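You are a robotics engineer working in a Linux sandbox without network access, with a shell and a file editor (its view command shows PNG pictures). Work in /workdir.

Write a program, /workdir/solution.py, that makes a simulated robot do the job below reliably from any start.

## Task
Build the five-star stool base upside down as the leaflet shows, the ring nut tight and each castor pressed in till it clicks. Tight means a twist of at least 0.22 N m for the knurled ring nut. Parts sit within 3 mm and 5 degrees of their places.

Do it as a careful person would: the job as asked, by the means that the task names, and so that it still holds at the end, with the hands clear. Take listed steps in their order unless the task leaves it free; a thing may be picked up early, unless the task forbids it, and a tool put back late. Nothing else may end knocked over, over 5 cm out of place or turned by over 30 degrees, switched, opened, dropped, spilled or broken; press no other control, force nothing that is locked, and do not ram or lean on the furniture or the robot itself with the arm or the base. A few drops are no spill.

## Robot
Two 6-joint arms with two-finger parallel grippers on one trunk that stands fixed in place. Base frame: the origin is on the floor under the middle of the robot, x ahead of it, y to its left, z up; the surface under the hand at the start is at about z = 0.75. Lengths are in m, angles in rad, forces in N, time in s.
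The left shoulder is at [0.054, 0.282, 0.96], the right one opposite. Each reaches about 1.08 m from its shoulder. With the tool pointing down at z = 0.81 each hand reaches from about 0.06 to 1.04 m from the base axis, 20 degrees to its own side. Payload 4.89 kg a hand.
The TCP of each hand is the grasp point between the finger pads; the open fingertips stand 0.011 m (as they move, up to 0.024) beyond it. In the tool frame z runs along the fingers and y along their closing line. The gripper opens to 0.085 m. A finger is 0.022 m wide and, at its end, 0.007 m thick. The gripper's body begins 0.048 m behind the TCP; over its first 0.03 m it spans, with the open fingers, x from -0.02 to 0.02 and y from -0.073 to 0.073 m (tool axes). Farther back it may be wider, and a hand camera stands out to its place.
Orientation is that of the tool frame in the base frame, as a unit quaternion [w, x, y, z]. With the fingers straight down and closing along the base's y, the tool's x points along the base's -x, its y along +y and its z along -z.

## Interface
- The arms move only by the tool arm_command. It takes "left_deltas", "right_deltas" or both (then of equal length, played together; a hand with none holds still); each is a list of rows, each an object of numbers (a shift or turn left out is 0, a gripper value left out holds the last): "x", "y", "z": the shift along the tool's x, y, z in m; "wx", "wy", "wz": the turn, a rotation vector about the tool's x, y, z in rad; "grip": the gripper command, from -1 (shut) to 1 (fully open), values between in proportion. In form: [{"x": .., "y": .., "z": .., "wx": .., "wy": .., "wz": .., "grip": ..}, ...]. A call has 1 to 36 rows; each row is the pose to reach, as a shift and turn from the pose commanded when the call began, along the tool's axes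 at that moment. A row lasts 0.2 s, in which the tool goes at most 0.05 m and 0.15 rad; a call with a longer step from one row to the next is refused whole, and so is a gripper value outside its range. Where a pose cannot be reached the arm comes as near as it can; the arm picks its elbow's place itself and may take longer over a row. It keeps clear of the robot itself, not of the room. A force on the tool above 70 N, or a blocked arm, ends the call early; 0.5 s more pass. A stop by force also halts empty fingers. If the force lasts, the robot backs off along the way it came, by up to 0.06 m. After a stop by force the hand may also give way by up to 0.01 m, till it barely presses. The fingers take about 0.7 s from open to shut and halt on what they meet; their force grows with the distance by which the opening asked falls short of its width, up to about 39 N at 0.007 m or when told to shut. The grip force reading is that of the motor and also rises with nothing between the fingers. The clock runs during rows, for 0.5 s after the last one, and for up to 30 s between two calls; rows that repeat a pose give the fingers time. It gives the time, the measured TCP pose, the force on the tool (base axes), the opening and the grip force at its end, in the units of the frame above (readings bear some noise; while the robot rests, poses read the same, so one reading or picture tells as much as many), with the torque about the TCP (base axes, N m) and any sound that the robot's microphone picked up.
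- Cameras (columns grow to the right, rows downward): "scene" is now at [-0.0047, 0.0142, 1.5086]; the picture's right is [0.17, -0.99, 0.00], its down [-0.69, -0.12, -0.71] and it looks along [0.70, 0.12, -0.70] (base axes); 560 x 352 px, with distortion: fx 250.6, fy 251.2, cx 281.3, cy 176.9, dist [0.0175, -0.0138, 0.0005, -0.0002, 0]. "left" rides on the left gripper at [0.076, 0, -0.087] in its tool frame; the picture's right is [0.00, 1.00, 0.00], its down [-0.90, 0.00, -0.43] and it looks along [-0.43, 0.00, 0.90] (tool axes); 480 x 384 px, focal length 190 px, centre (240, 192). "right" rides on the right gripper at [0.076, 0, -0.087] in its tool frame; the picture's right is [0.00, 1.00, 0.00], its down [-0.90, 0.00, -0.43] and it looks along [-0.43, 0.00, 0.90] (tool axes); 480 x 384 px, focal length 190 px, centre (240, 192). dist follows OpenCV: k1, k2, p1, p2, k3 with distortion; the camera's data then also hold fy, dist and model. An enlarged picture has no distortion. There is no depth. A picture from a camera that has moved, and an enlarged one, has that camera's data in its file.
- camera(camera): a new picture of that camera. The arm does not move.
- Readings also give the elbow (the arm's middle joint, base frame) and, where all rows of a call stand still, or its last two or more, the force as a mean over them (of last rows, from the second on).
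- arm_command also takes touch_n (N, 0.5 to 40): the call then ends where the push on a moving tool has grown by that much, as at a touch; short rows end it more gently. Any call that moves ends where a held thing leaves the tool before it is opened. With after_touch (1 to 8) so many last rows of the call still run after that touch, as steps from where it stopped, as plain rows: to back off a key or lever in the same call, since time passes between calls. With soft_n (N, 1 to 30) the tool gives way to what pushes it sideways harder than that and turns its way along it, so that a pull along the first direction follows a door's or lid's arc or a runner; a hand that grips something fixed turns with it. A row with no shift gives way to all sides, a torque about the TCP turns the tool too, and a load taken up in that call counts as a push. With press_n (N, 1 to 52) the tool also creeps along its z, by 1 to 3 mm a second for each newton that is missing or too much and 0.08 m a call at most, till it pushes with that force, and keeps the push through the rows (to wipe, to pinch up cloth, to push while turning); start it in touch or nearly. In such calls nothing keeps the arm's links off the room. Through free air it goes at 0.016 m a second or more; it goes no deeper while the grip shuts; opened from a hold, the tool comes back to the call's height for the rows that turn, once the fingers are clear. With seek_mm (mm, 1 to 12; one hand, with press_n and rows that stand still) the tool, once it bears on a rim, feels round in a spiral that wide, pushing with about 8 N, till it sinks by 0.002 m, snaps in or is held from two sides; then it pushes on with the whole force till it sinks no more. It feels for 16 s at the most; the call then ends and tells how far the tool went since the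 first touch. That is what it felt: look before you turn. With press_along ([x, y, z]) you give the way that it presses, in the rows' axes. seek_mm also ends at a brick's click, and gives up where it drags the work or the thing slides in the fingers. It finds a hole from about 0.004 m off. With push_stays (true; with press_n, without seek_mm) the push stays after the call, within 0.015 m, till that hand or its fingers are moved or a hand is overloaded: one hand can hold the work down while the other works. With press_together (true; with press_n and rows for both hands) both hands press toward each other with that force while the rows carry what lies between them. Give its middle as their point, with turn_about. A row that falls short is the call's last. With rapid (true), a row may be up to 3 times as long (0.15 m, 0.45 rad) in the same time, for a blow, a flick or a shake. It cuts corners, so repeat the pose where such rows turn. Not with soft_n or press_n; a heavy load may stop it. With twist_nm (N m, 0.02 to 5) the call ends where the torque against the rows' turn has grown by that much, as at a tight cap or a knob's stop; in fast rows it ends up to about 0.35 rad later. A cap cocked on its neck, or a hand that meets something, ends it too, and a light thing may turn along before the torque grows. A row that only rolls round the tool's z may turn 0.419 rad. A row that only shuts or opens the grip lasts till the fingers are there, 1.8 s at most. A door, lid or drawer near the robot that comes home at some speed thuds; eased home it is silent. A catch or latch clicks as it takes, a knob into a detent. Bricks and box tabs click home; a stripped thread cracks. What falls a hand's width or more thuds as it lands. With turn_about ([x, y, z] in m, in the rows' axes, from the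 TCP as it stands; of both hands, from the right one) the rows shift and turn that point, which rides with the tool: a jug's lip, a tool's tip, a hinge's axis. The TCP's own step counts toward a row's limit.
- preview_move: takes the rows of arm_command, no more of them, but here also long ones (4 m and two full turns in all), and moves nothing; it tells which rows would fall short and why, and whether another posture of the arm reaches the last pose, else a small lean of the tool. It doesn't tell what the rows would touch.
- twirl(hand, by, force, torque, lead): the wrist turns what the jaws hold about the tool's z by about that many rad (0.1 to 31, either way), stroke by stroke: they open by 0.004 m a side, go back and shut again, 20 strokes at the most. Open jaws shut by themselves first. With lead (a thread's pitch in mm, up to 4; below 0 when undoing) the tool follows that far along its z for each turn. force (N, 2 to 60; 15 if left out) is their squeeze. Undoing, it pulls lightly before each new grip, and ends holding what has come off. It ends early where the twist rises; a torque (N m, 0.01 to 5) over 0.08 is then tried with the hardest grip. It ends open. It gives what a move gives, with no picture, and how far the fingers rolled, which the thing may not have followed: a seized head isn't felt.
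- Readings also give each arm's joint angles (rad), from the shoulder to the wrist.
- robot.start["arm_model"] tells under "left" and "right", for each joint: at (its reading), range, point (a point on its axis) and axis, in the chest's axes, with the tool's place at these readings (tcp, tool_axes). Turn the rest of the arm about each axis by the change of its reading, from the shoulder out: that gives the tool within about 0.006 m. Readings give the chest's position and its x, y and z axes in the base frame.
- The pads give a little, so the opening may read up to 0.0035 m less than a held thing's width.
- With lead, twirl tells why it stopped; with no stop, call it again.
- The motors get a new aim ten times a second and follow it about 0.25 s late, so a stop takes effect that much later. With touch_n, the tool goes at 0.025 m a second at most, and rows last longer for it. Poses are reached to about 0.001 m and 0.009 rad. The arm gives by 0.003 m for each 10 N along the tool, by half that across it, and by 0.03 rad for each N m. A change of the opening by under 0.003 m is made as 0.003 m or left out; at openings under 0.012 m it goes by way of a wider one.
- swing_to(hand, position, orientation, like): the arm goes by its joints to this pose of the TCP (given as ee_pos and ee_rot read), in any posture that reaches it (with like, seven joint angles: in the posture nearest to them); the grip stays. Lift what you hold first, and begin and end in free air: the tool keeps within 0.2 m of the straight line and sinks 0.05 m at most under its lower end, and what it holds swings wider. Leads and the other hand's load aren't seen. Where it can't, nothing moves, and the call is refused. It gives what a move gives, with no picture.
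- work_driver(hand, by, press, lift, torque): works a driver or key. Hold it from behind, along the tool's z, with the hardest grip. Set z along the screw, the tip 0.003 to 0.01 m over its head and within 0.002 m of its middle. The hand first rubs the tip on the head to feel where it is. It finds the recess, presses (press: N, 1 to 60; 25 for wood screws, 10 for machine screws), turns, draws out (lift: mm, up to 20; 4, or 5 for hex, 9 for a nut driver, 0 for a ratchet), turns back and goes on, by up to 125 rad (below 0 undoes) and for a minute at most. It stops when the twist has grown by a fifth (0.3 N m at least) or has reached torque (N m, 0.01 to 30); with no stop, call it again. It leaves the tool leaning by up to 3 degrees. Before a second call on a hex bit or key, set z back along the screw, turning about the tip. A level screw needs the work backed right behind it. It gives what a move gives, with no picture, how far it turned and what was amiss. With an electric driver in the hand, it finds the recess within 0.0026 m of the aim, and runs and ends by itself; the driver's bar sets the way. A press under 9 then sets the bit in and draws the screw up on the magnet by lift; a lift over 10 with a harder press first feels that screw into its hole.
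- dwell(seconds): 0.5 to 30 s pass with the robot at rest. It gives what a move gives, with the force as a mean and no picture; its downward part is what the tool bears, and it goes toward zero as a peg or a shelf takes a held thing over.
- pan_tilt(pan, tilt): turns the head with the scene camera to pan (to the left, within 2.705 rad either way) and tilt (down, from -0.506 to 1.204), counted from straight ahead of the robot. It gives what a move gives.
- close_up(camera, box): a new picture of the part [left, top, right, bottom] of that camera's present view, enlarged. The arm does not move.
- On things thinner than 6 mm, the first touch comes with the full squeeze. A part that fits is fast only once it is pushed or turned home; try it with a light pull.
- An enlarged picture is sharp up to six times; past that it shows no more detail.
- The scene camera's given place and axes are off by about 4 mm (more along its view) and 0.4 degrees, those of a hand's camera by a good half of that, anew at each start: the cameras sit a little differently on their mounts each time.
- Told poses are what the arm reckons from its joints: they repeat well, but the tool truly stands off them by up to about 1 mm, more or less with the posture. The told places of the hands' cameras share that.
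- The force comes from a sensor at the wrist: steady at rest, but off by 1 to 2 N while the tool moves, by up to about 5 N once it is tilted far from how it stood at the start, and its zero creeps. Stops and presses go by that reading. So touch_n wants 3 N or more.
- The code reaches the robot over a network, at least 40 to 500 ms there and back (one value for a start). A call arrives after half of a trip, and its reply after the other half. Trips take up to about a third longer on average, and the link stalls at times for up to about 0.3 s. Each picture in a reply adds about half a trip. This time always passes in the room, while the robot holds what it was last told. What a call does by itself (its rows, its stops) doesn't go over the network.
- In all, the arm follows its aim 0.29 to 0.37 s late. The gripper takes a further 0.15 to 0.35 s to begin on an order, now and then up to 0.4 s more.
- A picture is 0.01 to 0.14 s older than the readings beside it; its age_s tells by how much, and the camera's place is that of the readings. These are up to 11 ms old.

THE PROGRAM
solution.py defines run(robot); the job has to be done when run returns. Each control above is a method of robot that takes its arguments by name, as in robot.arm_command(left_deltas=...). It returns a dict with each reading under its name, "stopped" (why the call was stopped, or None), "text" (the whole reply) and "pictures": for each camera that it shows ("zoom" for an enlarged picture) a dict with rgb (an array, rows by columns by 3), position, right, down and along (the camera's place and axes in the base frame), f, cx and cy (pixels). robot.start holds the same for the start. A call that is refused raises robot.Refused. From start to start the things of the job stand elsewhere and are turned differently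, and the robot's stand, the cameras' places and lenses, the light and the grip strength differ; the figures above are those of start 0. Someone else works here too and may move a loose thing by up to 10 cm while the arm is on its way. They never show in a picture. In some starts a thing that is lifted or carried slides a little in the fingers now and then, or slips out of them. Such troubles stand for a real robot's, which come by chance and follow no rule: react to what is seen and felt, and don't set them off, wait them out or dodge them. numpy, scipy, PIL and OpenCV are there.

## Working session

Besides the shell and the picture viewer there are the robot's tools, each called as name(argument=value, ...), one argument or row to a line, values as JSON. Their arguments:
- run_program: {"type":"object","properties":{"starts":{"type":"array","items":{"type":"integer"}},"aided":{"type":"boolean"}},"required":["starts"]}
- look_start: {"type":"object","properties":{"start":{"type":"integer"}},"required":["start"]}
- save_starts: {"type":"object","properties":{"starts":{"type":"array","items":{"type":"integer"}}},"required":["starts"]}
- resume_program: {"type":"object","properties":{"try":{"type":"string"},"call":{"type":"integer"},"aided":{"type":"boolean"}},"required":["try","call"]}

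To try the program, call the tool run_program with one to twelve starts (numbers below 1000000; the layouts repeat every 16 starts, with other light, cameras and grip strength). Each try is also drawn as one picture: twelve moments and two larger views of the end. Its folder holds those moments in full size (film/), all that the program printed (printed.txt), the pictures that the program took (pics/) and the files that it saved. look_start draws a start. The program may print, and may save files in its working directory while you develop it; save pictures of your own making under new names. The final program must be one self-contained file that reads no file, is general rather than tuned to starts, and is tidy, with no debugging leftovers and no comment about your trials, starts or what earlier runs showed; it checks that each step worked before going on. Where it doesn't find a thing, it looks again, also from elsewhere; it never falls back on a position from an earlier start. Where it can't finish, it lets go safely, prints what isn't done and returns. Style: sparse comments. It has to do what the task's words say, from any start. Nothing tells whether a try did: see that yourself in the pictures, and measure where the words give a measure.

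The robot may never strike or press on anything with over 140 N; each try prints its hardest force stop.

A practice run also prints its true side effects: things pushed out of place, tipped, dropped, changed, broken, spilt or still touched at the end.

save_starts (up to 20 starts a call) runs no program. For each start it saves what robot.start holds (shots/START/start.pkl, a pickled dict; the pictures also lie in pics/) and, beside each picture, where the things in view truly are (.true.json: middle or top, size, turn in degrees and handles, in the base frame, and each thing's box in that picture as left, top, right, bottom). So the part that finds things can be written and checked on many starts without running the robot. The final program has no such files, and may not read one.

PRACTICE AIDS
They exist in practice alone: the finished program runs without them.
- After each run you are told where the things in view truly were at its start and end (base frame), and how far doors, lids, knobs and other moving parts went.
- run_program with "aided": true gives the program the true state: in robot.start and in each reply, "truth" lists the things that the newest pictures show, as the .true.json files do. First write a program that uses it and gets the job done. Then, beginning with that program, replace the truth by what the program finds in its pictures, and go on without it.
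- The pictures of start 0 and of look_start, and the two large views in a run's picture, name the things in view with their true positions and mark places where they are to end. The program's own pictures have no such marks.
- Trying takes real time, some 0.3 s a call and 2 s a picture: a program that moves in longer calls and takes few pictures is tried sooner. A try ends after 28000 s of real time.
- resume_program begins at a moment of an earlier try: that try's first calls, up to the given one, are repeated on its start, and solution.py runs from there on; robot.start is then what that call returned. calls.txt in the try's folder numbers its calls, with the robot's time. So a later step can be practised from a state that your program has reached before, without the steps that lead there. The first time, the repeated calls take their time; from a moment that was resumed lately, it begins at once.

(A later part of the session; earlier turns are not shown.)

```bash
cd /workdir && cat src/50_arm.py src/60_plan.py
```

```text
# ---------------------------------------------------------------- arms

DOWN = np.diag([-1.0, 1, -1, 1])
OPEN = 85.2
Posture = namedtuple('Posture', 'slack roll links')


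class Setback(Exception):
    """A step did not work, and may be tried again."""


def fingertip(gap):
    """How far the fingertips stand beyond the TCP."""
    return np.sqrt(57.15 ** 2 - (gap / 2 - 5.9) ** 2) - 32.85


class Gripper(Shape):
    middle, radius = np.array([0, 0, -25.0]), 90.0
    BODY = [(0, 0, -120, 44), (0, 0, -175, 48), (-42, 0, -103, 24), (82, 0, -101, 23), (52, 0, -110, 18)]

    def __init__(self, gap):
        self.side, self.tip = gap / 2, fingertip(gap)
        finger = [(x, out, back, 0) for x in (-11, -4, 4, 11) for out, back in
                  [(0, 0), (7, 0), (14, 7), (5, 12), (14, 18), (5, 26), (14, 32)]]
        finger += [(x, out, back, 7) for x in (-10, 10) for out, back in [(12, 48), (26, 57), (28, 80)]]
        balls = [(x, s * (self.side + out), self.tip - back, r) for x, out, back, r in finger for s in (-1, 1)]
        self.balls = np.array(balls + [(0, y, -70, 24) for y in (-25, 25)] + self.BODY)

    def solid(self, x, y, z):
        out, back = np.abs(y) - self.side, self.tip - z
        return joined(common(np.abs(x) - 11.5, slab(out, 0, 15), slab(back, 0, 50)),
                      common(np.abs(x) - 19, out - 36, 36 - back, self.side * (34 - back) / 60 - out),
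                      common(np.abs(x) - 30, np.abs(y) - 45, z + 48))


class Hand:
    def __init__(self, robot, name, side):
        self.robot, self.name, self.side = robot, name, side
        self.base = np.array([60, 420 * side, 960])
        self.mount, self.cast = np.eye(4), None
        self.calibrated = self.parked = False
        self.load = self.hold = self.source = None
        self.read(robot.start)
        self.lens = robot.start['pictures'][name]
        self.camera = inv(self.pose) @ camera_pose(self.lens)

    def read(self, reply):
        w, x, y, z = reply[self.name + '_ee_rot']
        self.pose = frame(*Rotation.from_quat([x, y, z, w]).as_matrix().T,
                          1000 * np.array(reply[self.name + '_ee_pos']))
        self.gap = 1000 * reply[self.name + '_finger_gap']
        self.force = np.array(reply[self.name + '_contact_force'])
        self.torque = np.array(reply[self.name + '_wrist_torque'])
        self.stopped = reply.get('stopped')
        self.clicked = any(sound in str(reply.get('heard')) for sound in ('snap', 'click'))
        if self.load:
            self.load.pose = self.pose @ self.hold

    def wrist(self, origins, axes):
        """The wrist's middle, the axis of the arm's pitch joints, and that of its fifth joint."""
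        wrist = origins - 242 * axes - self.base
        bearing = (np.arctan2(wrist[:, 1], wrist[:, 0])
                   + self.side * np.arcsin(np.minimum(134 / norm(wrist[:, :2], axis=1), 1)))
        pitch = np.column_stack([-np.sin(bearing), np.cos(bearing), 0 * bearing])
        return wrist, pitch, unit(np.cross(axes, pitch))

    def posture(self, poses):
        """For a stack of poses: the reach to spare, the last joint's angle, and points of the links."""
        x, z = poses[:, :3, 0], poses[:, :3, 2]
        wrist, pitch, fifth = self.wrist(poses[:, :3, 3], z)
        bend = wrist - 100 * fifth
        end = bend + 134 * self.side * pitch
        span = norm(end, axis=1, keepdims=True)
        elbow = end / 2 + np.cross(end / span, pitch) * np.sqrt(np.maximum(408.5 ** 2 - span ** 2 / 4, 0))
        links = [wrist, bend, (bend + end) / 2, end, (3 * end + elbow) / 4, (end + elbow) / 2]
        roll = np.arctan2((np.cross(z, fifth) * x).sum(axis=1), -(fifth * x).sum(axis=1))
        return Posture(817 - span[:, 0], roll, np.stack(links, axis=1) + self.base)

    def route(self, goal):
        """Close-set poses from here to the goal, within the last joint's range."""
        ends = np.array([self.pose, goal])
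        rolls = self.posture(ends).roll
        way, swing = norm(goal[:3, 3] - self.pose[:3, 3]), norm(goal[:3, 2] - self.pose[:3, 2])
        rows = int(max(way / 44, np.hypot(1.25 * swing, np.ptp(rolls)) / 0.125)) + 1
        origins, z, roll = (np.linspace(a, b, 3 * rows + 1) for a, b in (ends[:, :3, 3], ends[:, :3, 2], rolls[:, None]))
        z = unit(z)
        fifth = self.wrist(origins, z)[2]
        x = np.cross(z, fifth) * np.sin(roll) - fifth * np.cos(roll)
        return np.array([frame(*columns) for columns in zip(x, np.cross(z, x), z, origins)])

    def move(self, *poses, gap=None, pace=48.0, swing=0.145, **options):
        """Goes through the poses, by at most pace and swing a row. Tells whether it got there unstopped."""
        path = [self.pose]
        for pose in poses:
            start = path[-1]
            way, spin = pose[:3, 3] - start[:3, 3], rotvec(inv(start) @ pose)
            count = int(max(norm(way) / pace, norm(spin) / swing)) + 1
            path += [shift(way * k / count) @ start @ turn(spin * k / count) for k in range(1, count + 1)]
        for first in range(0, len(path) - 1, 36):
            steps = inv(path[first]) @ path[first + 1:first + 37]
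            rows = [dict(zip(('x', 'y', 'z', 'wx', 'wy', 'wz'), np.r_[step[:3, 3] / 1000, rotvec(step)].tolist()))
                    for step in steps]
            if gap is not None:
                rows[0]['grip'] = float(np.clip(2 * gap / OPEN - 1, -1, 1))
            self.read(self.robot.arm_command(**{self.name + '_deltas': rows}, **options))
            if self.stopped:
                return False
        return True

    def grip(self, gap):
        self.move(self.pose, gap=gap)

    def align(self, pose):
        for _ in range(3):
            if not self.move(pose):
                return False
            if np.all(np.abs(pose[:3, 3] - self.pose[:3, 3]) < (0.6, 0.6, 1.5)):
                break
        return norm(pose[:3, 3] - self.pose[:3, 3]) < 3

    def look(self, points=None):
        """A picture of the camera's whole field, or enlarged to these points."""
        if points is None:
            picture = self.robot.camera(camera=self.name)['pictures'][self.name]
        else:
            size = np.array(np.shape(self.lens['rgb'])[1::-1])
            local = apply(inv(self.pose @ self.camera @ self.mount), points)
            pixels = np.clip(local[:, :2] / np.maximum(local[:, 2:], 1) * self.lens['f'] + size / 2, 0, size)
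            half = size / 2 * max((np.ptp(pixels, axis=0) / size).max(), 0.2)
            centre = np.clip((pixels.min(axis=0) + pixels.max(axis=0)) / 2, half, size - half)
            box = np.clip([centre - half, centre + half], 0, size).ravel().tolist()
            picture = self.robot.close_up(camera=self.name, box=box)['pictures']['zoom']
        view = View(picture, self)
        view.screens = [(Gripper(self.gap), self.pose)]
        return view


# ---------------------------------------------------------------- grips and their choice

Grip = namedtuple('Grip', 'pose width cost')
Seat = namedtuple('Seat', 'parent place')
Plan = namedtuple('Plan', 'cost hand thing grip opening seat goal')


def pinch(contact, attitude, width, depth, cost=0.0, aside=0.0):
    """A grip, in the part's frame, whose fingertips reach that deep past the point of contact."""
    return Grip(shift(contact) @ attitude @ shift(aside, 0, depth - fingertip(width)), width, cost)


def tilted(degrees):
    return DOWN @ turn(Y * degrees * DEG)


def rim_grips(width, height, floor, cost=0.0):
    return [pinch(Z * height, spin @ tilted(tilt), width,
                  (height - floor - 11 * abs(np.sin(tilt * DEG))) / np.cos(tilt * DEG), cost + abs(tilt) / 20)
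            for spin in spins(15) for tilt in (0, -10, 10, -20, 20, -30, 30, -40, 40)]


def sleeve_grips():
    """Grips end to end, on the tube of a sleeve that stands on its head, and on the flange."""
    yield from (pinch(Z * 11.75, spin @ turn(X * side * 90 * DEG), 23.5, 1, 2) for spin in spins(10) for side in (-1, 1))
    for spin, tilt in product(spins(15), range(-170, 181, 10)):
        if abs(tilt) > 130:
            yield pinch(Z * 9, spin @ tilted(tilt), 16, 4)
        elif abs(tilt) > 25:
            yield from (pinch(Z * 21.75, spin @ tilted(tilt), 23, 3.5, aside=aside) for aside in (0, -2, 2))
        else:
            yield pinch(Z * 21.75, spin @ tilted(tilt), 23, 5)


def tread_grips():
    """Grips across the wheels' rims, for a castor that lies on its side."""
    for face, bearing, tilt, depth, flip in product((-1, 1), range(-180, 180, 20), (0, 15, 30, 42, 52),
                                                    (12, 2), spins(180)):
        skew = min(abs(bearing), 180 - abs(bearing))
        if skew <= 60:
            attitude = turn(Y * bearing * DEG) @ turn(X * face * 90 * DEG) @ turn(Z * face * 90 * DEG)
            closing = attitude[:3, 1] * -np.sign(attitude[2, 1].round(3))
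            hood, other = 29.3 * np.cos(max(8 - skew, 0) * DEG), max(29.3 * np.cos((8 + skew) * DEG), 25)
            yield pinch(CASTOR.middle + closing * (hood - other) / 2, attitude @ tilted(tilt) @ flip,
                        hood + other, depth, 1.5 + skew / 60 + (12 - depth) / 20)


PRESS_GRIP = pinch(Z * 58, DOWN, 49, 15)
GRIPS = {
    HUB: rim_grips(44.8, 54, 41),
    LEG: [pinch((x, 0, 19), tilted(tilt), 28.3, 11, abs(x - 105) / 30 + abs(tilt) / 20)
          for x in (105, 88, 125) for tilt in (0, -15, 15, -30, 30)],
    PLATE: rim_grips(55.4, 12, 5.5),
    NUT: rim_grips(56.5, 10, 3) + rim_grips(56.5, 10, 5.5, 1.0),
    SLEEVE: [*sleeve_grips()],
    CASTOR: [PRESS_GRIP, *tread_grips()] + [pinch(CASTOR.middle, spin @ tilted(tilt), 49, 13, 1 + side)
                                            for side, spin in enumerate(spins(180)) for tilt in range(-162, 163, 9)],
}
SEATS = {
    LEG: (HUB, spins(72)),
    PLATE: (HUB, [shift(Z * 36)]),
    NUT: (PLATE, [shift(Z * 16)]),
    SLEEVE: (LEG, [shift(193, 0, 13.8)]),
    CASTOR: (SLEEVE, [shift(Z * 4.4)]),
}


def squared_up(thing):
    """The thing's pose; a round one's is turned about its axis till its y axis is level."""
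    if not thing.shape.round or tilt_of(thing.pose) < 3 * DEG:
        return thing.pose
    z = thing.pose[:3, 2]
    y = unit(np.cross(Z, z))
    return frame(np.cross(y, z), y, z, thing.pose[:3, 3])


def blind(plan):
    """Whether the held castor would hide its sleeve from the hand's camera."""
    eye = apply(plan.grip.pose, plan.hand.camera[:3, 3])
    return plan.thing.shape is CASTOR and CASTOR.hides(ring(11.5, -4)[:, :3], eye).mean() > 0.4


class Planner:
    def __init__(self, bench, hands):
        self.bench, self.hands = bench, hands
        self.site = self.due = None

    def clearance(self, hand, poses, gap, skip=()):
        balls = Gripper(gap).balls
        return np.minimum(self.bench.room(apply(poses, balls[:, :3]), skip, balls[:, 3]).min(axis=1),
                          self.bench.room(hand.posture(poses).links, skip, 68.0).min(axis=1))

    def strain(self, hand, poses, rise=50):
        """How awkward these poses are for the arm; infinite where it can't work in them."""
        low, high = hand.posture(poses), hand.posture(shift(Z * rise) @ poses)
        slack, tilt = np.minimum(low.slack, high.slack), np.pi - tilt_of(poses)
        cost = (tilt / 0.7) ** 2 + np.maximum(1 - slack / 40, 0) + np.maximum(np.abs(low.roll) - 2.4, 0) * 2
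        return np.where((slack > 8) & (np.abs(low.roll) < 2.95) & (tilt < 56 * DEG), cost, np.inf)

    def effort(self, hand, poses, width, skip):
        """The cost of opening and shutting round that width at each pose, and the opening to use."""
        cost, opening = self.strain(hand, poses), np.zeros(len(poses))
        able = np.isfinite(cost)
        if able.any():
            shut, narrow, wide = (self.clearance(hand, poses[able], width + play, skip) for play in (0, 8, 18))
            roomy = wide > np.minimum(shut, 4)
            room = np.minimum(shut, narrow)
            cost[able] += np.where(room > 1, 3 / np.maximum(room, 1), np.inf) + 0.5 * ~roomy
            opening[able] = width + np.where(roomy, 18, 8)
        return cost, opening

    def picks(self, hand, thing):
        """Plans without a goal yet, cheapest first."""
        grips = GRIPS[thing.shape]
        thing.pose = squared_up(thing)
        poses = thing.pose @ np.array([grip.pose for grip in grips])
        slant = np.abs(poses[:, 2, 1])
        keep = np.flatnonzero(slant < (0.2 if thing.shape.round else 0.45))
        plans = []
        for width in {grips[k].width for k in keep}:
            alike = [k for k in keep if grips[k].width == width]
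            cost, opening = self.effort(hand, poses[alike], width, [thing])
            cost += 2 * slant[alike] + np.maximum(-poses[alike, 2, 0], 0) + 3 * self.bench.failures(thing) + hand.parked
            cost += 0.1 * np.abs(hand.posture(poses[alike]).roll - hand.posture(hand.pose[None]).roll)
            plans += [Plan(c + grips[k].cost, hand, thing, grips[k], o, None, None)
                      for k, c, o in zip(alike, cost, opening) if np.isfinite(c)]
        return sorted(plans, key=lambda plan: plan.cost)

    def best(self, things, goals):
        """The cheapest plan for one of the things and one of the goals, each a cost, a seat and a pose."""
        best = Plan(np.inf, *[None] * 6)
        picks = [pick for hand in self.hands for thing in things for pick in self.picks(hand, thing) if goals]
        costs = np.array([cost for cost, _, _ in goals])
        poses = np.array([shift(Z * 10 * bool(seat)) @ pose for _, seat, pose in goals])
        for pick in sorted(picks, key=lambda plan: plan.cost):
            if pick.cost >= best.cost:
                break
            if goals[0][1] and blind(pick):
                continue
            hand, tools = pick.hand, poses @ pick.grip.pose
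            roll = hand.posture(tools).roll - hand.posture((pick.thing.pose @ pick.grip.pose)[None]).roll
            across = -hand.side * poses[:, 1, 3] * (goals[0][1] is not None)
            base = pick.cost + costs + 0.1 * np.abs(roll) + (across - across.min()) / 250
            least = base + self.strain(hand, tools)
            hopeful = [k for k in np.argsort(least)[:24] if least[k] < best.cost - 0.3]
            if hopeful:
                cost = base[hopeful] + self.effort(hand, tools[hopeful], pick.grip.width, [pick.thing])[0]
                if cost.min() < best.cost:
                    _, seat, goal = goals[hopeful[cost.argmin()]]
                    best = pick._replace(cost=cost.min(), seat=seat, goal=goal)
        return best if best.hand else None

    def choose_site(self):
        """A place for the star, clear of the boards, where the left hand reaches every leg and socket."""
        hub, boards = self.bench.all(HUB)[0], self.bench.all(LEG_BOARD, CASTOR_BOARD)
        between = np.mean([board.pose[:3, 3] for board in boards], axis=0)
        front = min(apply(board.pose, board.shape.hull)[:, 0].min() for board in boards)
        sites = [shift(between[0] + x, between[1] + y, TABLE) @ spin
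                 for x in range(-80, 1, 10) for y in range(-40, 61, 20) for spin in spins(4, 72)]

        def cost(site):
            legs = site @ np.array(spins(72))
            tools = np.vstack([legs @ GRIPS[LEG][0].pose, legs @ shift(193, 0, 20) @ PRESS_GRIP.pose])
            sockets = apply(legs, (193, 0, 4))
            room = min(board.shape.distance(board.pose, sockets).min() for board in boards)
            return (self.strain(self.hands[0], tools).max() + max(60 - room, 0) / 15
                    + max(front - sockets[:, 0].min(), 0) / 20 + norm(site[:3, 3] - hub.pose[:3, 3]) / 1000)

        self.site = min(sites, key=cost)
        log('site', self.site[:3, 3], rotvec(self.site)[2] / DEG, cost(self.site))  # DEV

    def from_star(self, points):
        """How far the points are from where the whole star stands or is to stand."""
        site = next((hub.pose for hub in self.bench.seated(HUB)), self.site)
        points = points * (1, 1, 0) + Z * (TABLE + 10)
        return joined(HUB.distance(site, points) - 15, *(LEG.distance(site @ spin, points) for spin in spins(72)))

    def in_the_way(self):
        return [thing for thing in self.bench.loose(PLATE, NUT, SLEEVE, CASTOR)
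                if self.from_star(apply(thing.pose, thing.shape.hull)).min() < 22]

    def to_seat(self, things):
        shape = things[0].shape
        if shape is HUB:
            return self.best(things, [(0, None, self.site @ spin) for spin in spins(72)])
        holder, places = SEATS[shape]
        seats = [Seat(parent, place) for parent in self.bench.seated(holder) for place in places
                 if not any(other.seat.parent is parent and np.allclose(other.seat.place, place)
                            for other in self.bench.seated(shape))]
        return self.best(things, [(0, seat, seat.parent.pose @ seat.place @ spin)
                                  for seat in seats for spin in spins(360 if shape is LEG else 15)])

    def free_places(self, thing):
        """Ways to lay the thing on the bench clear of the star, the cheaper the handier for the left hand."""
        shape, base, taken = thing.shape, self.hands[0].base, [thing.middle]

        def room(points):
            points = points * (1, 1, 0) + Z * TABLE
            return joined(self.from_star(points), *(other.shape.distance(other.pose, points + Z * z)
                                                    for other in self.bench.things for z in (4, 25) if other is not thing))

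        spots = self.site[:3, 3] + disc(320, 20)
        spots = spots[spots[:, 0] > self.site[0, 3] - 150 + shape.radius]
        margins = room(spots) - min(shape.radius, 35)
        costs = 30 / np.maximum(margins, 1) + norm(spots - base, axis=1) / 400
        for k in np.argsort(costs):
            if margins[k] > 24 and all(norm(spots[k] - other) > 60 for other in taken):
                taken.append(spots[k])
                for (n, rest), spin in product(enumerate(shape.rests[:2 if shape.round else 4]), spins(15)):
                    pose = spin @ rest @ shift(-shape.middle)
                    pose = shift(spots[k] - Z * shape.bottom(pose)) @ pose
                    if shape.radius < 35 or room(apply(pose, shape.hull)).min() > 23:
                        yield costs[k] + n * (5 if shape.round else 0.7) + 2 * unit(spots[k] - base) @ pose[:3, 2], None, pose

    def aside(self, things):
        """A plan that lays one of the things on a free place."""
        for thing in sorted(things, key=self.bench.failures):
            if plan := self.best([thing], list(self.free_places(thing))):
                return plan

    def neighbours(self, things):
        def nearness(other):
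            return min(norm(other.middle - thing.middle) for thing in things)

        return sorted((other for other in self.bench.loose(*KIT) if 0 < nearness(other) < 100), key=nearness)

    def plan(self, things):
        """Takes one of the things to its seat if it is due, or else aside, or else clears a neighbour away."""
        return (things[0].shape is self.due and self.to_seat(things)
                or self.aside(things) or self.aside(self.neighbours(things)))
```

```bash
cd /workdir && cat src/70_job.py
```

```text
# ---------------------------------------------------------------- the job

LEAD = 3.0 / (2 * np.pi)
TIGHT = 0.4


def lifted(pose, height):
    """The tool drawn off upward, in the plane of its pads."""
    return shift(unit(Z - pose[2, 1] * pose[:3, 1]) * height) @ pose


def screw(hand, angle, swing, **options):
    steps = np.linspace(0, angle, int(angle / swing) + 2)[1:]
    return hand.move(*[hand.pose @ shift(Z * a * LEAD) @ turn(Z * a) for a in steps], swing=0.4, **options)


def trailing(castor, tools):
    """These tool poses, once they have swivelled the castor to trail away from the hub."""
    outward, trail = castor.seat.parent.seat.parent.pose[:3, 0], castor.pose[:3, 0]
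    return about(castor.pose[:3, 3], Z * np.arctan2(np.cross(trail, outward)[2], trail @ outward)) @ tools


def require(condition, trouble):
    if not condition:
        raise Setback(trouble)
    return condition


def require_seated(thing, condition):
    if not condition:
        thing.seat, thing.home = None, False
        raise Setback(f'a {thing.shape.name} is not in its seat')


class Job:
    def __init__(self, robot):
        self.robot = robot
        self.hands = self.left, self.right = Hand(robot, 'left', 1), Hand(robot, 'right', -1)
        self.bench = Bench()
        self.planner = Planner(self.bench, self.hands)
        self.unsure = True
        self.viewpoints = cycle([(555, 0), (555, 30), (520, -50), (580, 70)])

    # moving

    def travel(self, hand, goal, gap=None):
        """Goes to the goal, as low as what lies on the way allows."""
        path = hand.route(goal)
        for height in np.arange(path[:, 2, 3].min(), 1100, 8):
            path[:, 2, 3] = np.maximum(path[:, 2, 3], height)
            room = self.planner.clearance(hand, path, max(gap or 0, hand.gap), [hand.load]).min()
            if hand.load:
                room = min(room, self.bench.room(apply(path @ hand.hold, hand.load.shape.hull), [hand.load]).min())
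            if room > (16 if hand.load else 30):
                break
        require(hand.move(path[0], *path[::3], path[-1], goal, gap=gap), 'the way was not clear, or the part slipped')

    def park(self, hand):
        if not hand.parked:
            self.travel(hand, shift(430, 50 + 670 * hand.side, 1150) @ DOWN)
            hand.parked = True

    def use(self, hand):
        self.park(self.right if hand is self.left else self.left)
        hand.parked = False

    def release(self, hand, opening):
        hand.load = None
        hand.grip(opening)
        hand.move(lifted(hand.pose, 45), pace=25)

    # looking

    def view_from(self, hand, place):
        self.travel(hand, shift(place) @ tilted(-10) @ shift(-hand.camera[:3, 3]), OPEN)

    def overview(self):
        """Wide and enlarged pictures of the whole bench, each time from another viewpoint."""
        wide, tiles = [], []
        x, aside = next(self.viewpoints)
        for hand, y in sorted([(self.left, 470), (self.right, -150)], key=lambda entry: entry[0].parked):
            hand.parked = False
            self.view_from(hand, (x, y + aside, 1280))
            wide.append(hand.look())
            hand.cast = wide[-1].cast()
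            tiles += [hand.look(np.array([(ahead, y + side + half, TABLE + 20) for half in (-215, 215)]))
                      for ahead in (625, 900) for side in (-160, 160)]
        return wide, tiles

    def survey(self):
        """Looks over the whole bench, and brings what is known of it up to date."""
        bench, (wide, tiles) = self.bench, self.overview()
        for shape in LEG_BOARD, CASTOR_BOARD, LEAFLET:
            bench.find(shape, 1, wide)
        require(len(bench.all(LEG_BOARD, CASTOR_BOARD)) == 2, 'a board was not found')
        if bench.seated(HUB):
            self.check_star()
        for thing in bench.loose(*KIT):
            if fit(thing.shape, thing.pose, best_views(tiles + wide, thing.shape, thing.pose), LEVEL).score < 0.7:
                bench.things.remove(thing)
        for shape in sorted(KIT, key=lambda shape: -shape.radius):
            bench.find(shape, KIT[shape], tiles + wide)

    def check_star(self):
        """Finds what is built so far, and forgets the parts that no longer sit in it."""
        self.use(self.left)
        centre = self.bench.seated(HUB)[0].middle
        self.view_from(self.left, (centre[0] - 70, centre[1], 1200))
        view = self.left.look(centre + disc(300, 100))
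        require(self.bench.follow_star(view), 'the base was not found')
        for leg in self.bench.seated(LEG):
            self.measure(leg, view, FLAT)

    def match(self, thing, view, spread):
        view.screens[1:] = [(other.shape, other.pose) for other in self.bench.all(*KIT) if other is not thing]
        match = settle(thing.shape, fit(thing.shape, thing.pose, [view], spread), [view], spread)
        if spread is FREE and thing is not view.hand.load:
            match = flattened(thing.shape, match, [view])
        note(thing, view, match)  # DEV
        return match

    def measure(self, thing, view, spread=FREE):
        match = self.match(thing, view, spread)
        expected = thing.home and apart(thing.shape, match.pose, thing.pose) < 2.5
        found = match.score > (0.42 if expected else 0.62)
        if found:
            self.bench.displace(thing, match.pose)
        return found

    def inspect(self, hand, thing, spread=FREE):
        return self.measure(thing, hand.look(around(thing.middle, thing.shape.radius + 12)), spread)

    def search_near(self, hand, thing):
        """Looks round the place where the thing was."""
        self.bench.things.remove(thing)
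        self.bench.mishaps.append(thing.middle)
        self.view_from(hand, thing.middle + (-110, 0, 330))
        count = len(self.bench.all(thing.shape)) + 1
        require(self.bench.find(thing.shape, count, [hand.look(thing.middle + disc(130 + thing.shape.radius, 20))]),
                f'a {thing.shape.name} is not where it was')
        return self.bench.things[-1]

    def calibrate(self, hand, shape):
        """Finds how the camera sits on its mount, from views of one part from several sides."""
        things = require(self.bench.loose(shape), f'a {shape.name} was not found')
        thing = min(things, key=lambda it: norm(it.middle - hand.base) + 300 * self.bench.failures(it))
        views, poses = [], []
        self.use(hand)
        self.bench.mishaps.append(thing.middle)
        for yaw, tilt in (100, 10), (0, 20), (-100, 10), (0, -15):
            tool = shift(thing.middle) @ turn(Z * yaw * DEG) @ tilted(tilt) @ shift(-15, 0, -125)
            lean = np.cross(unit(thing.middle - hand.base), Z) * 4 * DEG
            for _ in range(12):
                if hand.posture(tool[None]).slack < 15:
                    tool = about(thing.middle, lean) @ tool
            self.travel(hand, tool, OPEN)
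            views.append(hand.look(around(thing.middle, thing.shape.radius + 10)))
            require(self.measure(thing, views[-1]), f'a {thing.shape.name} is not where it was')
            poses.append(thing.pose)
        match = fit_mount(shape, poses, views)
        log('mount', hand.name, hand.mount[:3, 3], rotvec(hand.mount) / DEG, match.score, match.pose[:3, 3])  # DEV
        if match.score < 0.8:
            hand.mount = np.eye(4)
            raise Setback('the views do not agree')
        hand.calibrated = True
        self.bench.mishaps.pop()

    # handling

    def approach(self, things):
        """Brings a hand over one of the things, and gives the plan that a close look bears out."""
        plan = require(self.planner.plan(things), f'no way to take a {things[0].shape.name}')
        for attempt in range(5):
            hand, thing = plan.hand, plan.thing
            self.use(hand)
            self.travel(hand, lifted(thing.pose @ plan.grip.pose, 55), plan.opening)
            seen = self.inspect(hand, thing)
            thing = thing if seen else self.search_near(hand, thing)
            plan = require(self.planner.plan([thing]), f'no way to take a {thing.shape.name}')
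            change = inv(hand.pose) @ lifted(thing.pose @ plan.grip.pose, 55)
            if seen and (plan.hand, plan.thing) == (hand, thing) and (norm(rotvec(change)) < 0.4 or attempt > 1):
                return plan
        raise Setback(f'a {things[0].shape.name} keeps moving')

    def grasp(self, hand, thing, tool, width, opening):
        if norm(rotvec(inv(hand.pose) @ tool)) > 0.4:
            self.travel(hand, lifted(tool, 50), opening)
        hand.move(lifted(tool, 48), gap=opening)
        require(hand.move(tool, touch_n=8), f'the fingers met something at a {thing.shape.name}')
        hand.grip(0)
        log('  grip', hand.gap, width, hand.force)  # DEV
        require(abs(hand.gap - width) < 4.5, f'the fingers missed a {thing.shape.name}')

    def carry(self, things):
        plan = self.approach(things)
        hand, thing, grip = plan.hand, plan.thing, plan.grip
        log('carry', thing.shape.name, hand.name, 'cost', plan.cost, thing.middle, 'to', 'seat' if plan.seat else 'spot', plan.goal[:3, 3], 'tilts', 180 - tilt_of(thing.pose @ grip.pose) / DEG, 180 - tilt_of(plan.goal @ grip.pose) / DEG)  # DEV
        self.bench.mishaps.append(thing.middle)
        self.grasp(hand, thing, thing.pose @ grip.pose, grip.width, plan.opening)
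        hand.load, hand.hold, hand.source = thing, inv(grip.pose), thing.pose
        require(hand.move(shift(Z * 24) @ hand.pose, pace=13), f'a {thing.shape.name} slipped')
        if plan.seat:
            self.insert(plan)
        else:
            self.set_down(hand, plan.goal)
            if thing.shape is HUB:
                thing.seat, thing.home = Seat(None, plan.goal), True
        self.bench.mishaps.pop()

    def set_down(self, hand, pose):
        thing = hand.load
        self.travel(hand, shift(Z * 20) @ pose @ inv(hand.hold))
        hand.move(shift(Z * -3) @ pose @ inv(hand.hold), touch_n=4)
        self.release(hand, hand.gap + 14)
        thing.pose = pose

    def line_up(self, hand, seat):
        """Sets the held part just over its seat, with both in one picture. Gives the pose that it is to reach."""
        thing, parent = hand.load, seat.parent
        for _ in range(4):
            mouth = apply(parent.pose @ seat.place, Z * 20)
            view = hand.look(np.vstack([around(thing.middle, thing.shape.radius + 6),
                                        around(mouth, 30 if thing.shape in (SLEEVE, CASTOR) else 65)]))
            require(self.measure(thing, view), f'a {thing.shape.name} shifted in the fingers')
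            hand.hold = inv(hand.pose) @ thing.pose
            require(self.measure(parent, view, STEADY if parent.shape is SLEEVE else FLAT),
                    f'the {parent.shape.name} is not where it was')
            goal = parent.pose @ seat.place
            if thing.shape is not LEG:
                goal = shift(goal[:3, 3]) @ turn(bend(thing.pose[:3, 2], Z)) @ attitude_of(thing.pose)
            over = shift(Z * (thing.shape.stroke + 4)) @ goal
            close = apart(thing.shape, thing.pose, over) < 3
            log('  off', thing.pose[:3, 3] - goal[:3, 3], rotvec(inv(goal) @ thing.pose) / DEG)  # DEV
            require(hand.align(over @ inv(hand.hold)), f'a {thing.shape.name} could not be lined up')
            if close:
                break
        return goal

    def insert(self, plan):
        hand, thing, shape = plan.hand, plan.thing, plan.thing.shape
        self.travel(hand, shift(Z * (shape.stroke + 16)) @ plan.goal @ inv(hand.hold))
        for nudge in 0, 0, 1.8, -1.8:
            goal = self.line_up(hand, plan.seat)
            if nudge:
                hand.move(shift(unit((goal - hand.pose @ hand.camera)[:2, 3]) * nudge, 0) @ hand.pose)
            weight, entry = hand.force[2], Z * (6 if shape is NUT else 10)
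            require(hand.move(shift(-entry) @ hand.pose, pace=3.5), f'a {shape.name} slipped')
            log('  enter', thing.pose[:3, 3] - goal[:3, 3], hand.force, weight)  # DEV
            if hand.force[2] - weight < 4:
                break
            hand.move(shift(entry) @ hand.pose)
        else:
            raise Setback(f'a {shape.name} would not go in')
        hand.move(shift(Z * (goal[2, 3] - thing.pose[2, 3] - 2)) @ hand.pose, touch_n=6)
        log('  down', thing.pose[:3, 3] - goal[:3, 3], hand.force)  # DEV
        thing.seat, thing.home = plan.seat, shape is CASTOR and hand.clicked
        if plan.grip is PRESS_GRIP and not thing.home and self.planner.strain(hand, trailing(thing, hand.pose[None])) < 9:
            return self.press(hand, thing)
        self.release(hand, plan.grip.width + 10)
        if shape not in (NUT, CASTOR):
            self.confirm(hand, thing, goal)

    def confirm(self, hand, thing, goal):
        """Checks by sight that the part sits fully down in its seat."""
        thing.pose = goal
        view = hand.look(around(thing.middle, thing.shape.radius + 12))
        seated, free = self.match(thing, view, FLAT), self.match(thing, view, FREE)
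        thing.home = (seated.score > max(0.55, free.score - 0.15) and apart(thing.shape, seated.pose, goal) < 5
                      and (free.score < seated.score + 0.04 or apply(free.pose, thing.shape.middle)[2] < thing.middle[2] + 2.5))
        thing.pose = seated.pose if thing.home else free.pose
        require_seated(thing, thing.home)

    def tighten(self, nut):
        """Runs the nut down stroke by stroke, slowly near the end, and then makes it tight."""
        hand, plate, grip = self.left, nut.seat.parent, GRIPS[NUT][0]
        self.use(hand)

        def start():
            tool = shift(nut.pose[:3, 3]) @ grip.pose
            return tool @ turn(Z * (hand.posture(tool[None]).roll[0] - 2.8))

        self.travel(hand, lifted(start(), 20), 72)
        for _ in range(8):
            view = hand.look(around(plate.middle + Z * 8, 56))
            require(self.measure(plate, view, FLAT), 'the base is not where it was')
            require_seated(nut, self.measure(nut, view))
            free = (nut.pose[2, 3] - plate.pose[2, 3] - 16.5) / LEAD
            hand.align(start())
            rest = hand.torque[2]
            hand.grip(0)
            log('  nut', free, hand.gap, hand.force, hand.torque)  # DEV
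            require(abs(hand.gap - grip.width) < 4.5, 'the fingers missed the nut')
            quick = np.clip(free, 0.1, 5.2)
            if not (screw(hand, quick, 0.14, twist_nm=0.25) and screw(hand, 5.3 - quick, 0.06, twist_nm=0.25)):
                nut.home = free < 7 and self.wrench(hand, rest)
                self.release(hand, 72)
                require(nut.home, 'the nut is not tight')
                self.inspect(hand, nut)
                return self.check_star()
            nut.pose = shift(Z * -5.3 * LEAD) @ nut.pose
            hand.grip(72)
            hand.move(*[hand.pose @ turn(Z * -a) for a in np.linspace(0, 5.3, 15)[1:]], swing=0.4)
        raise Setback('the nut does not run down')

    @staticmethod
    def wrench(hand, rest):
        """Turns on in small steps till the twist stays high. Bearing down keeps the base from turning along."""
        twists = [0, 0]
        for force in 16, 24, 32:
            hand.move(*[hand.pose] * 4, press_n=force, push_stays=True)
            for _ in range(8):
                screw(hand, 0.012, 0.012, press_n=force, push_stays=True)
                log('  twist', hand.force, hand.torque, hand.posture(hand.pose[None]).roll * 100, hand.pose[:3, 3])  # DEV
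                twists.append(hand.torque[2] - rest)
                if min(np.mean(twists[-3:]), np.median(twists[-3:])) > TIGHT:
                    return True
        return False

    def regrip(self, castor):
        """Takes a castor that stands loose in its sleeve from straight above, and presses it."""
        hand, sleeve = self.left, castor.seat.parent
        self.use(hand)
        castor.pose = (shift(apply(sleeve.pose, Z * 6)) @ turn(bend(castor.pose[:3, 2], Z)) @ attitude_of(castor.pose))
        grips = np.array(spins(180)) @ PRESS_GRIP.pose
        first, last = (self.planner.strain(hand, tools) for tools in (castor.pose @ grips, trailing(castor, castor.pose @ grips)))
        grip = grips[np.argmin(first + np.minimum(last, 9) + (0, 1.5))]
        self.travel(hand, lifted(castor.pose @ grip, 55), 70)
        expected = castor.pose
        require_seated(castor, self.inspect(hand, castor, LEVEL) and norm(castor.pose[:3, 3] - expected[:3, 3]) < 6)
        self.grasp(hand, castor, castor.pose @ grip, PRESS_GRIP.width, 70)
        hand.load, hand.hold = castor, inv(grip)
        self.press(hand, castor)

    def press(self, hand, castor):
        """Swivels the held castor to trail outward, and presses it till it clicks."""
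        tool = trailing(castor, hand.pose)
        roll = hand.posture(tool[None]).roll[0]
        hand.move(*hand.route(tool @ turn(Z * (roll - np.clip(roll, -2.95, 2.95))))[3::3], twist_nm=0.3)
        log('  swivelled', castor.pose[:3, 3] - castor.seat.parent.pose[:3, 3], hand.force, hand.torque)  # DEV
        lowest = hand.pose[2, 3] - 12
        for force in 12, 20, 26, 32, 38, 44, 50:
            hand.move(*[hand.pose] * 6, press_n=force)
            log('  press', force, castor.pose[:3, 3] - castor.seat.parent.pose[:3, 3], hand.force)  # DEV
            castor.home = hand.clicked
            if castor.home or hand.pose[2, 3] < lowest:
                break
        self.release(hand, 66)
        castor.pose[2, 3] = castor.seat.parent.pose[2, 3] + castor.seat.place[2, 3]
        require(castor.home, 'a castor did not click')

    # the order of work

    def let_go(self):
        """Lays down whatever a hand holds, and draws the hands off."""
        for hand in self.hands:
            if hand.load and hand.gap > 5 and not hand.load.seat:
                self.set_down(hand, hand.source)
            elif hand.pose[2, 3] < 950:
                self.release(hand, hand.gap + 12)

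    def advance(self, shape):
        """Takes the next step toward having all parts of that shape home."""
        bench, planner = self.bench, self.planner
        if self.unsure:
            self.let_go()
            self.survey()
            if not self.left.calibrated:
                self.calibrate(self.right, CASTOR)
                self.calibrate(self.left, HUB)
                return bench.things.clear()
            self.unsure = False
        for thing in bench.seated(shape):
            if not thing.home:
                return self.tighten(thing) if shape is NUT else self.regrip(thing)
        things = require(bench.loose(shape), f'a {shape.name} was not found')
        if shape is HUB:
            planner.choose_site()
        planner.due = shape
        self.carry(shape in (HUB, LEG) and planner.in_the_way() or things)

    def lacking(self, shape):
        return KIT[shape] - sum(thing.home for thing in self.bench.seated(shape))

    def build(self):
        for shape in KIT:
            setbacks = 0
            for _ in range(40):
                if not self.lacking(shape) or setbacks > 3:
                    break
                try:
                    self.advance(shape)
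                    checkpoint(self)  # DEV
                except (Setback, self.robot.Refused) as trouble:
                    print(f'Trying again: {trouble}.')
                    log('SETBACK', trouble)  # DEV
                    self.unsure, setbacks = True, setbacks + 1
            if self.lacking(shape):
                break

    def finish(self):
        for _ in range(3):
            try:
                self.let_go()
                for hand in self.hands:
                    self.park(hand)
                return
            except (Setback, self.robot.Refused) as trouble:
                print(f'Trying again: {trouble}.')


def run(robot):
    job = Job(robot)
    job.build()
    job.finish()
    undone = [f'{job.lacking(shape)} x {shape.name}' for shape in KIT if job.lacking(shape)]
    print('Not fitted: ' + ', '.join(undone) if undone else 'The base is built.')
```

```bash
cd /workdir && cat build.py dev/hooks.py dev/full.py dev/ed.py dev/cp.py dev/rec.py dev/s1.py dev/dry.py why.sh; ls runs; nproc; free -g
```

```text
"""build.py [dev SCRIPT [checkpoint.pkl]]  -> solution.py"""
import sys,glob,base64
src=''.join(open(f).read() for f in sorted(glob.glob('/workdir/src/[0-8]*.py')))
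if len(sys.argv)>1:
    src+=open('/workdir/dev/hooks.py').read()
    src+='STATE = %r\n'%(base64.b64encode(open(sys.argv[3],'rb').read()) if len(sys.argv)>3 else None)
    src+=open('/workdir/dev/'+sys.argv[2]).read()
else:
    src=''.join(l for l in src.splitlines(True) if not l.rstrip().endswith('# DEV')).rstrip()+'\n'
open('/workdir/solution.py','w').write(src)
compile(src,'solution.py','exec')

# DEV HOOKS
import pickle, time, base64
np.set_printoptions(precision=2, suppress=True, linewidth=200)
RECORDS, CALLS, LOG = [], [0], open('log.txt', 'w')
SHAPES = {s.name: s for s in (*KIT, LEAFLET, LEG_BOARD, CASTOR_BOARD)}
CLOCK, TRUTH = [0], []
def log(*a):
    print(f'[{CALLS[0]} t{CLOCK[0]:.0f} c{time.process_time():.0f}]', *[round(float(x), 2) if isinstance(x, (float, np.floating)) else x for x in a], file=LOG, flush=True)
def note(thing, view, match):
    if match.pose is None: return log('  see', thing.shape.name, 'nothing')
    d = apply(match.pose, thing.shape.middle) - thing.middle
    log('  see#%d' % len(RECORDS), thing.shape.name, round(match.score, 2), 'moved', d, rotvec(match.pose @ inv(thing.pose)) / DEG, 'at', match.pose[:3, 3], 'tilt', tilt_of(match.pose) / DEG)
    RECORDS.append(dict(call=view.call, shape=thing.shape.name, before=thing.pose, pose=match.pose, score=match.score, mount=view.hand.mount, cast=view.hand.cast,
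                        pic=view.meta, screens=[(getattr(s, 'name', None) or 2 * s.side, p) for s, p in view.screens]))
    pickle.dump(RECORDS, open('records.pkl', 'wb'))
_vi = View.__init__
def _view_init(self, picture, hand):
    _vi(self, picture, hand); self.call = CALLS[0]; self.meta = {k: v for k, v in picture.items() if k != 'rgb'}
View.__init__ = _view_init
class Spy:
    def __init__(s, r): s._r = r; s.start = r.start; s.Refused = r.Refused
    def __getattr__(s, n):
        def f(**k):
            CALLS[0] += 1
            out = getattr(s._r, n)(**k)
            CLOCK[0] = out.get('clock', CLOCK[0])
            if out.get('stopped'): log('   STOP', n, out['stopped'].replace('the force on the tool changed by as much as was asked', 'TOUCH').split('; the commanded pose now')[0][:400])
            extra = {k: v for k, v in out.items() if k not in s._r.start and k not in ('stopped', 'text', 'pictures', 'truth', 'taken') and not any(w in k for w in ('mean force', 'joints allow', 'of its own', 'stopped in row', '_ee_', 'contact_force', 'wrist_torque', 'finger_gap', 'grasp_force', 'joint angles', 'elbow', 'chest', 'head pan', 'clock'))}
            if extra: log('   EXTRA', n, str(extra)[:400])
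            if 'truth' in out and n in ('camera', 'close_up'):
                TRUTH.append((CALLS[0], out['truth'])); pickle.dump(TRUTH, open('truth.pkl', 'wb'))
            return out
        return f
def checkpoint(job, name=''):
    T = job.bench.things
    state = dict(things=[(t.shape.name, t.pose, t.seat and (t.seat.parent and T.index(t.seat.parent), t.seat.place), {k: v for k, v in vars(t).items() if k not in ('shape', 'pose', 'seat')}) for t in T],
                 hands=[(h.mount, h.cast, h.calibrated, h.camera, {k: v for k, v in h.lens.items() if k != 'rgb'}) for h in job.hands], site=job.planner.site, poses=[(h.pose, h.parked) for h in job.hands], call=CALLS[0])
    pickle.dump(state, open('cp%d.pkl' % CALLS[0], 'wb'))
def restore(robot, blob):
    state = pickle.loads(base64.b64decode(blob)); CALLS[0] = state['call']; log('RESUMED', CALLS[0])
    robot.start = dict(robot.start, pictures={n: dict(h[4], rgb=np.zeros((384, 480, 3))) for n, h in zip(('left', 'right'), state['hands'])})
    job = Job(robot); T = job.bench.things
    for n, p, s, extra in state['things']: T.append(Thing(SHAPES[n], p)); vars(T[-1]).update(extra)
    for t, (n, p, s, _) in zip(T, state['things']): t.seat = s and Seat(None if s[0] is None else T[s[0]], s[1])
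    for h, s in zip(job.hands, state['hands']):
        h.mount, h.cast, h.calibrated, h.camera = s[:4]
    return job
_run = run
def run(robot):
    t = time.time(); _run(Spy(robot)); log('END real', time.time() - t)
def sub(f,*pairs):
    f='/workdir/src/'+f
    import glob; f=glob.glob(f+'*')[0]
    s=open(f).read()
    for a,b in zip(pairs[::2],pairs[1::2]):
        if isinstance(a,tuple):
            assert s.count(a[0])==1,(f,a,s.count(a[0]))
            i=s.index(a[0]);j=s.index(a[1],i) if a[1] else len(s);s=s[:i]+b+s[j:];continue
        assert s.count(a)==1,(f,a,s.count(a))
        s=s.replace(a,b)
    open(f,'w').write(s)
from rec import *
import sol
def job_at(r,call):
    d=rundir(r);s=int(d.split('start')[-1])
    k=max(c for c in (int(f.split('cp')[-1][:-4]) for f in glob.glob(d+'/cp*.pkl')) if c<=call)
    state=pickle.load(open(f'{d}/cp{k}.pkl','rb'))
    job=Job(types.SimpleNamespace(start=pickle.load(open(f'/workdir/shots/{s%16}/start.pkl','rb'))));T=job.bench.things
    for n,p,s,extra in state['things']: T.append(Thing(SH[n],p));vars(T[-1]).update(extra)
    for t,(n,p,s,_) in zip(T,state['things']): t.seat=s and Seat(None if s[0] is None else T[s[0]],s[1])
    for h,s,q in zip(job.hands,state['hands'],state['poses']):
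        h.mount,h.cast,h.calibrated,h.camera=s[:4];h.pose,h.parked=q
    job.planner.site=state['site']
    return job
def pic_view(r,n,hand):
    f=glob.glob(rundir(r)+f'/pics/{n:03d}_*.png')[0];J=json.load(open(f[:-3]+'json'))
    v=View(dict(J,rgb=np.array(Image.open(f).convert('RGB'))),hand)
    v.screens=[(Gripper(OPEN),v.told@inv(hand.camera))]
    return v
def wides(r): return [(int(f.split('/')[-1][:3]),f.split('_')[-1][:-4]) for f,J in index(r) if 'zoom' not in f and '/000' not in f]
from off import *
import os
SH={s.name:s for s in (*KIT,LEAFLET,LEG_BOARD,CASTOR_BOARD)}
def rundir(r): return glob.glob(f'/workdir/runs/{r}*')[0]
def records(r): return pickle.load(open(rundir(r)+'/records.pkl','rb'))
import json,functools
@functools.cache
def index(r): return [(f[:-4]+'png',json.load(open(f))) for f in sorted(glob.glob(rundir(r)+'/pics/*.json')) if 'true' not in f]
def view_of(r,R):
    P=R['pic']
    f=min(index(r),key=lambda e:norm(np.array(e[1]['position'])-P['position'])*1000+abs(e[1].get('f',0)-P['f'])+abs(e[1]['cx']-P['cx'])+abs(e[1]['cy']-P['cy'])+abs(e[1].get('age_s',0)-P.get('age_s',0)))[0]
    v=View(dict(R['pic'],rgb=np.array(Image.open(f).convert('RGB'))),types.SimpleNamespace(mount=R['mount'],cast=R['cast'],load=None))
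    v.screens=[(SH[s] if isinstance(s,str) else Gripper(s),p) for s,p in R['screens']]
    return v
if __name__=='__main__':
    r=sys.argv[1];A=records(r);ims=[]
    for k in map(int,sys.argv[2:]):
        R=A[k];v=view_of(r,R);ims.append(overlay(v,[(SH[R['shape']],R['pose'])],text=f"{k} {R['shape']} {R['score']:.2f}"))
    sheet(ims,'../pics/a.png',3 if len(ims)>4 else 2,1 if len(ims)>4 else 1.4)
from off import *
import sol, multiprocessing as mp, os
os.chdir('/workdir'); sys.path.insert(0,'/workdir'); from tools_truth import things as truth
def setup(s,rnd):
    S=[x for x in pickle.load(open(glob.glob(f'/workdir/runs/01[45]_start{s}/shots.pkl')[0],'rb')) if x['round']==rnd]
    job=Job(types.SimpleNamespace(start=pickle.load(open(f'/workdir/shots/{s%16}/start.pkl','rb'))))
    V=[View(x,job.left if x['hand']=='left' else job.right) for x in S]
    W=[v for v,x in zip(V,S) if x['name']=='wide'];T=[v for v,x in zip(V,S) if x['name']=='tile']
    for v in W:v.hand.cast=v.cast()
    M=pickle.load(open('/workdir/dev/mounts.pkl','rb'))
    for h in job.hands:h.mount=M[s,h.name]
    job.overview=lambda:(W,T)
    return job,W,T
NAMES={'slotted hub':HUB,'aluminium leg':LEG,'nylon sleeve':SLEEVE,'retaining plate':PLATE,'push-in castor':CASTOR}
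def one(a):
    s,rnd=a;job,W,T=setup(s,rnd);L=[]
    sol.log=lambda *a:L.append(a)
    t=time.process_time()
    try: job.survey()
    except Setback as e: L.append(('ERR',str(e)))
    t=time.process_time()-t;b=job.bench
    out=f'{s}/{rnd} {t:.0f}s '+' '.join(f'{sh.name}:{len(b.all(sh))}' for sh,n in [*KIT.items(),(LEG_BOARD,1),(CASTOR_BOARD,1),(LEAFLET,1)] if len(b.all(sh))!=n)
    out+=' | '+' '.join(f'{a[-1]}' for a in L if len(a)>3 and ('board' in a[1] or 'leaf' in a[1]))
    for sh in KIT: out+=f' | {sh.name[:3]} '+' '.join(f'{a[-1]:.2f}'[1:]+(f'/{a[-2]}' if a[-2] not in(0,90) else '') for a in L if len(a)>3 and a[1]==sh.name)
    for tr in truth(s%16):
        sh=NAMES[tr['name']];c=np.array(tr['centre'])*1000
        if not b.all(sh):continue
        m=min(b.all(sh),key=lambda x:norm(x.middle-c));P=apply(m.pose,sh.edges[:,:3])
        mid=apply(m.pose,(sh.edges[:,:3].min(0)+sh.edges[:,:3].max(0))/2);tl=tilt_of(m.pose)/DEG
        if norm(mid-c)>13 or abs(tl-tr['tilt'])>12: out+=f"\n     BAD {sh.name} true {c} tilt {tr['tilt']} got {mid.round()} {tl:.0f}"
    pickle.dump([(x.shape.name,x.pose) for x in b.things],open(f'/workdir/dev/found/{s}_{rnd}.pkl','wb'))
    return out
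if __name__=='__main__':
    os.makedirs('/workdir/dev/found',exist_ok=True)
    cv2.setNumThreads(1)
    A=[(int(a.split('/')[0]),int((a+'/0').split('/')[1])) for a in sys.argv[1:]] or [(s,0) for s in range(16,32)]
    for o in mp.Pool(2).imap(one,A): print(o,flush=True)
from off import *
import sol, multiprocessing as mp
SH={s.name:s for s in (*KIT,LEAFLET,LEG_BOARD,CASTOR_BOARD)}
class Dry(Job):
    def survey(self): pass
    def let_go(self): pass
    def tighten(self,t): t.home=True
    def regrip(self,t):
        t.pose=trailing(t,t.pose); t.home=True; self.left.parked,self.right.parked=False,True
    def carry(self,things):
        t0=time.process_time()
        p=require(self.planner.plan(things),f'no way {things[0].shape.name} '+' '.join(f'{t.middle.round()}/{tilt_of(t.pose)/DEG:.0f}' for t in things));t=p.thing
        tl=tilt_of(t.pose)/DEG
        if not p.seat and t.shape is not HUB or p.cost>5.5 or VERB: self.out.append(f"{t.shape.name[:4]}{t.middle[:2].round()}/{tl:.0f} {p.hand.name[0]} c{p.cost:.1f} {180-tilt_of(t.pose@p.grip.pose)/DEG:.0f}>{180-tilt_of(p.goal@p.grip.pose)/DEG:.0f} {'seat' if p.seat else 'SPOT'}{p.goal[:2,3].round()}/{tilt_of(p.goal)/DEG:.0f} {time.process_time()-t0:.0f}s")
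        t.pose=p.goal
        for h in self.hands: h.parked=h is not p.hand
        if p.seat: t.seat=p.seat;t.home=t.shape not in(NUT,CASTOR)
        elif t.shape is HUB: t.seat,t.home=Seat(None,p.goal),True
def one(s):
    job=Dry(types.SimpleNamespace(start=pickle.load(open(f'/workdir/shots/{s%16}/start.pkl','rb')),Refused=KeyError));job.out=[]
    sol.log=lambda *a:job.out.append('!!'+str(a[1])) if a[0]=='SETBACK' else None
    sol.print=lambda *a:None
    job.bench.things=[Thing(SH[n],p) for n,p in pickle.load(open(f'found/{s}_0.pkl','rb'))]
    job.left.calibrated=True
    job.build()
    return f'{s} lacking {[job.lacking(k) for k in KIT]}\n   '+'\n   '.join(job.out[:14])
VERB=False
if __name__=='__main__':
    for o in mp.Pool(2).imap(one,[int(a) for a in sys.argv[1:]] or range(16,32)): print(o,flush=True)
#!/bin/bash
# why.sh RUN [lines before]
for d in runs/$1*; do echo "== $d"; grep -v "see#.* leg .*tilt 0.0$\|still pressing" $d/log.txt | grep -B${2:-3} SETBACK | cut -c1-${3:-260}; done
002_start0
003_start0
004_start10
004_start13
004_start2
004_start8
005_start0
006_start0
007_start0
008_start0
009_start0
010_start0
011_start0
012_start0
013_start1
013_start3
014_start16
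014_start17
014_start18
014_start19
014_start20
014_start21
014_start22
014_start23
015_start24
015_start25
015_start26
015_start27
015_start28
015_start29
015_start30
015_start31
016_start17
016_start19
017_start17
017_start19
018_start16
018_start18
018_start20
018_start21
019_start20
019_start21
019_start22
019_start23
019_start24
019_start25
2
               total        used        free      shared  buff/cache   available
Mem:               3           0           3           0           0           3
Swap:              0           0           0
```

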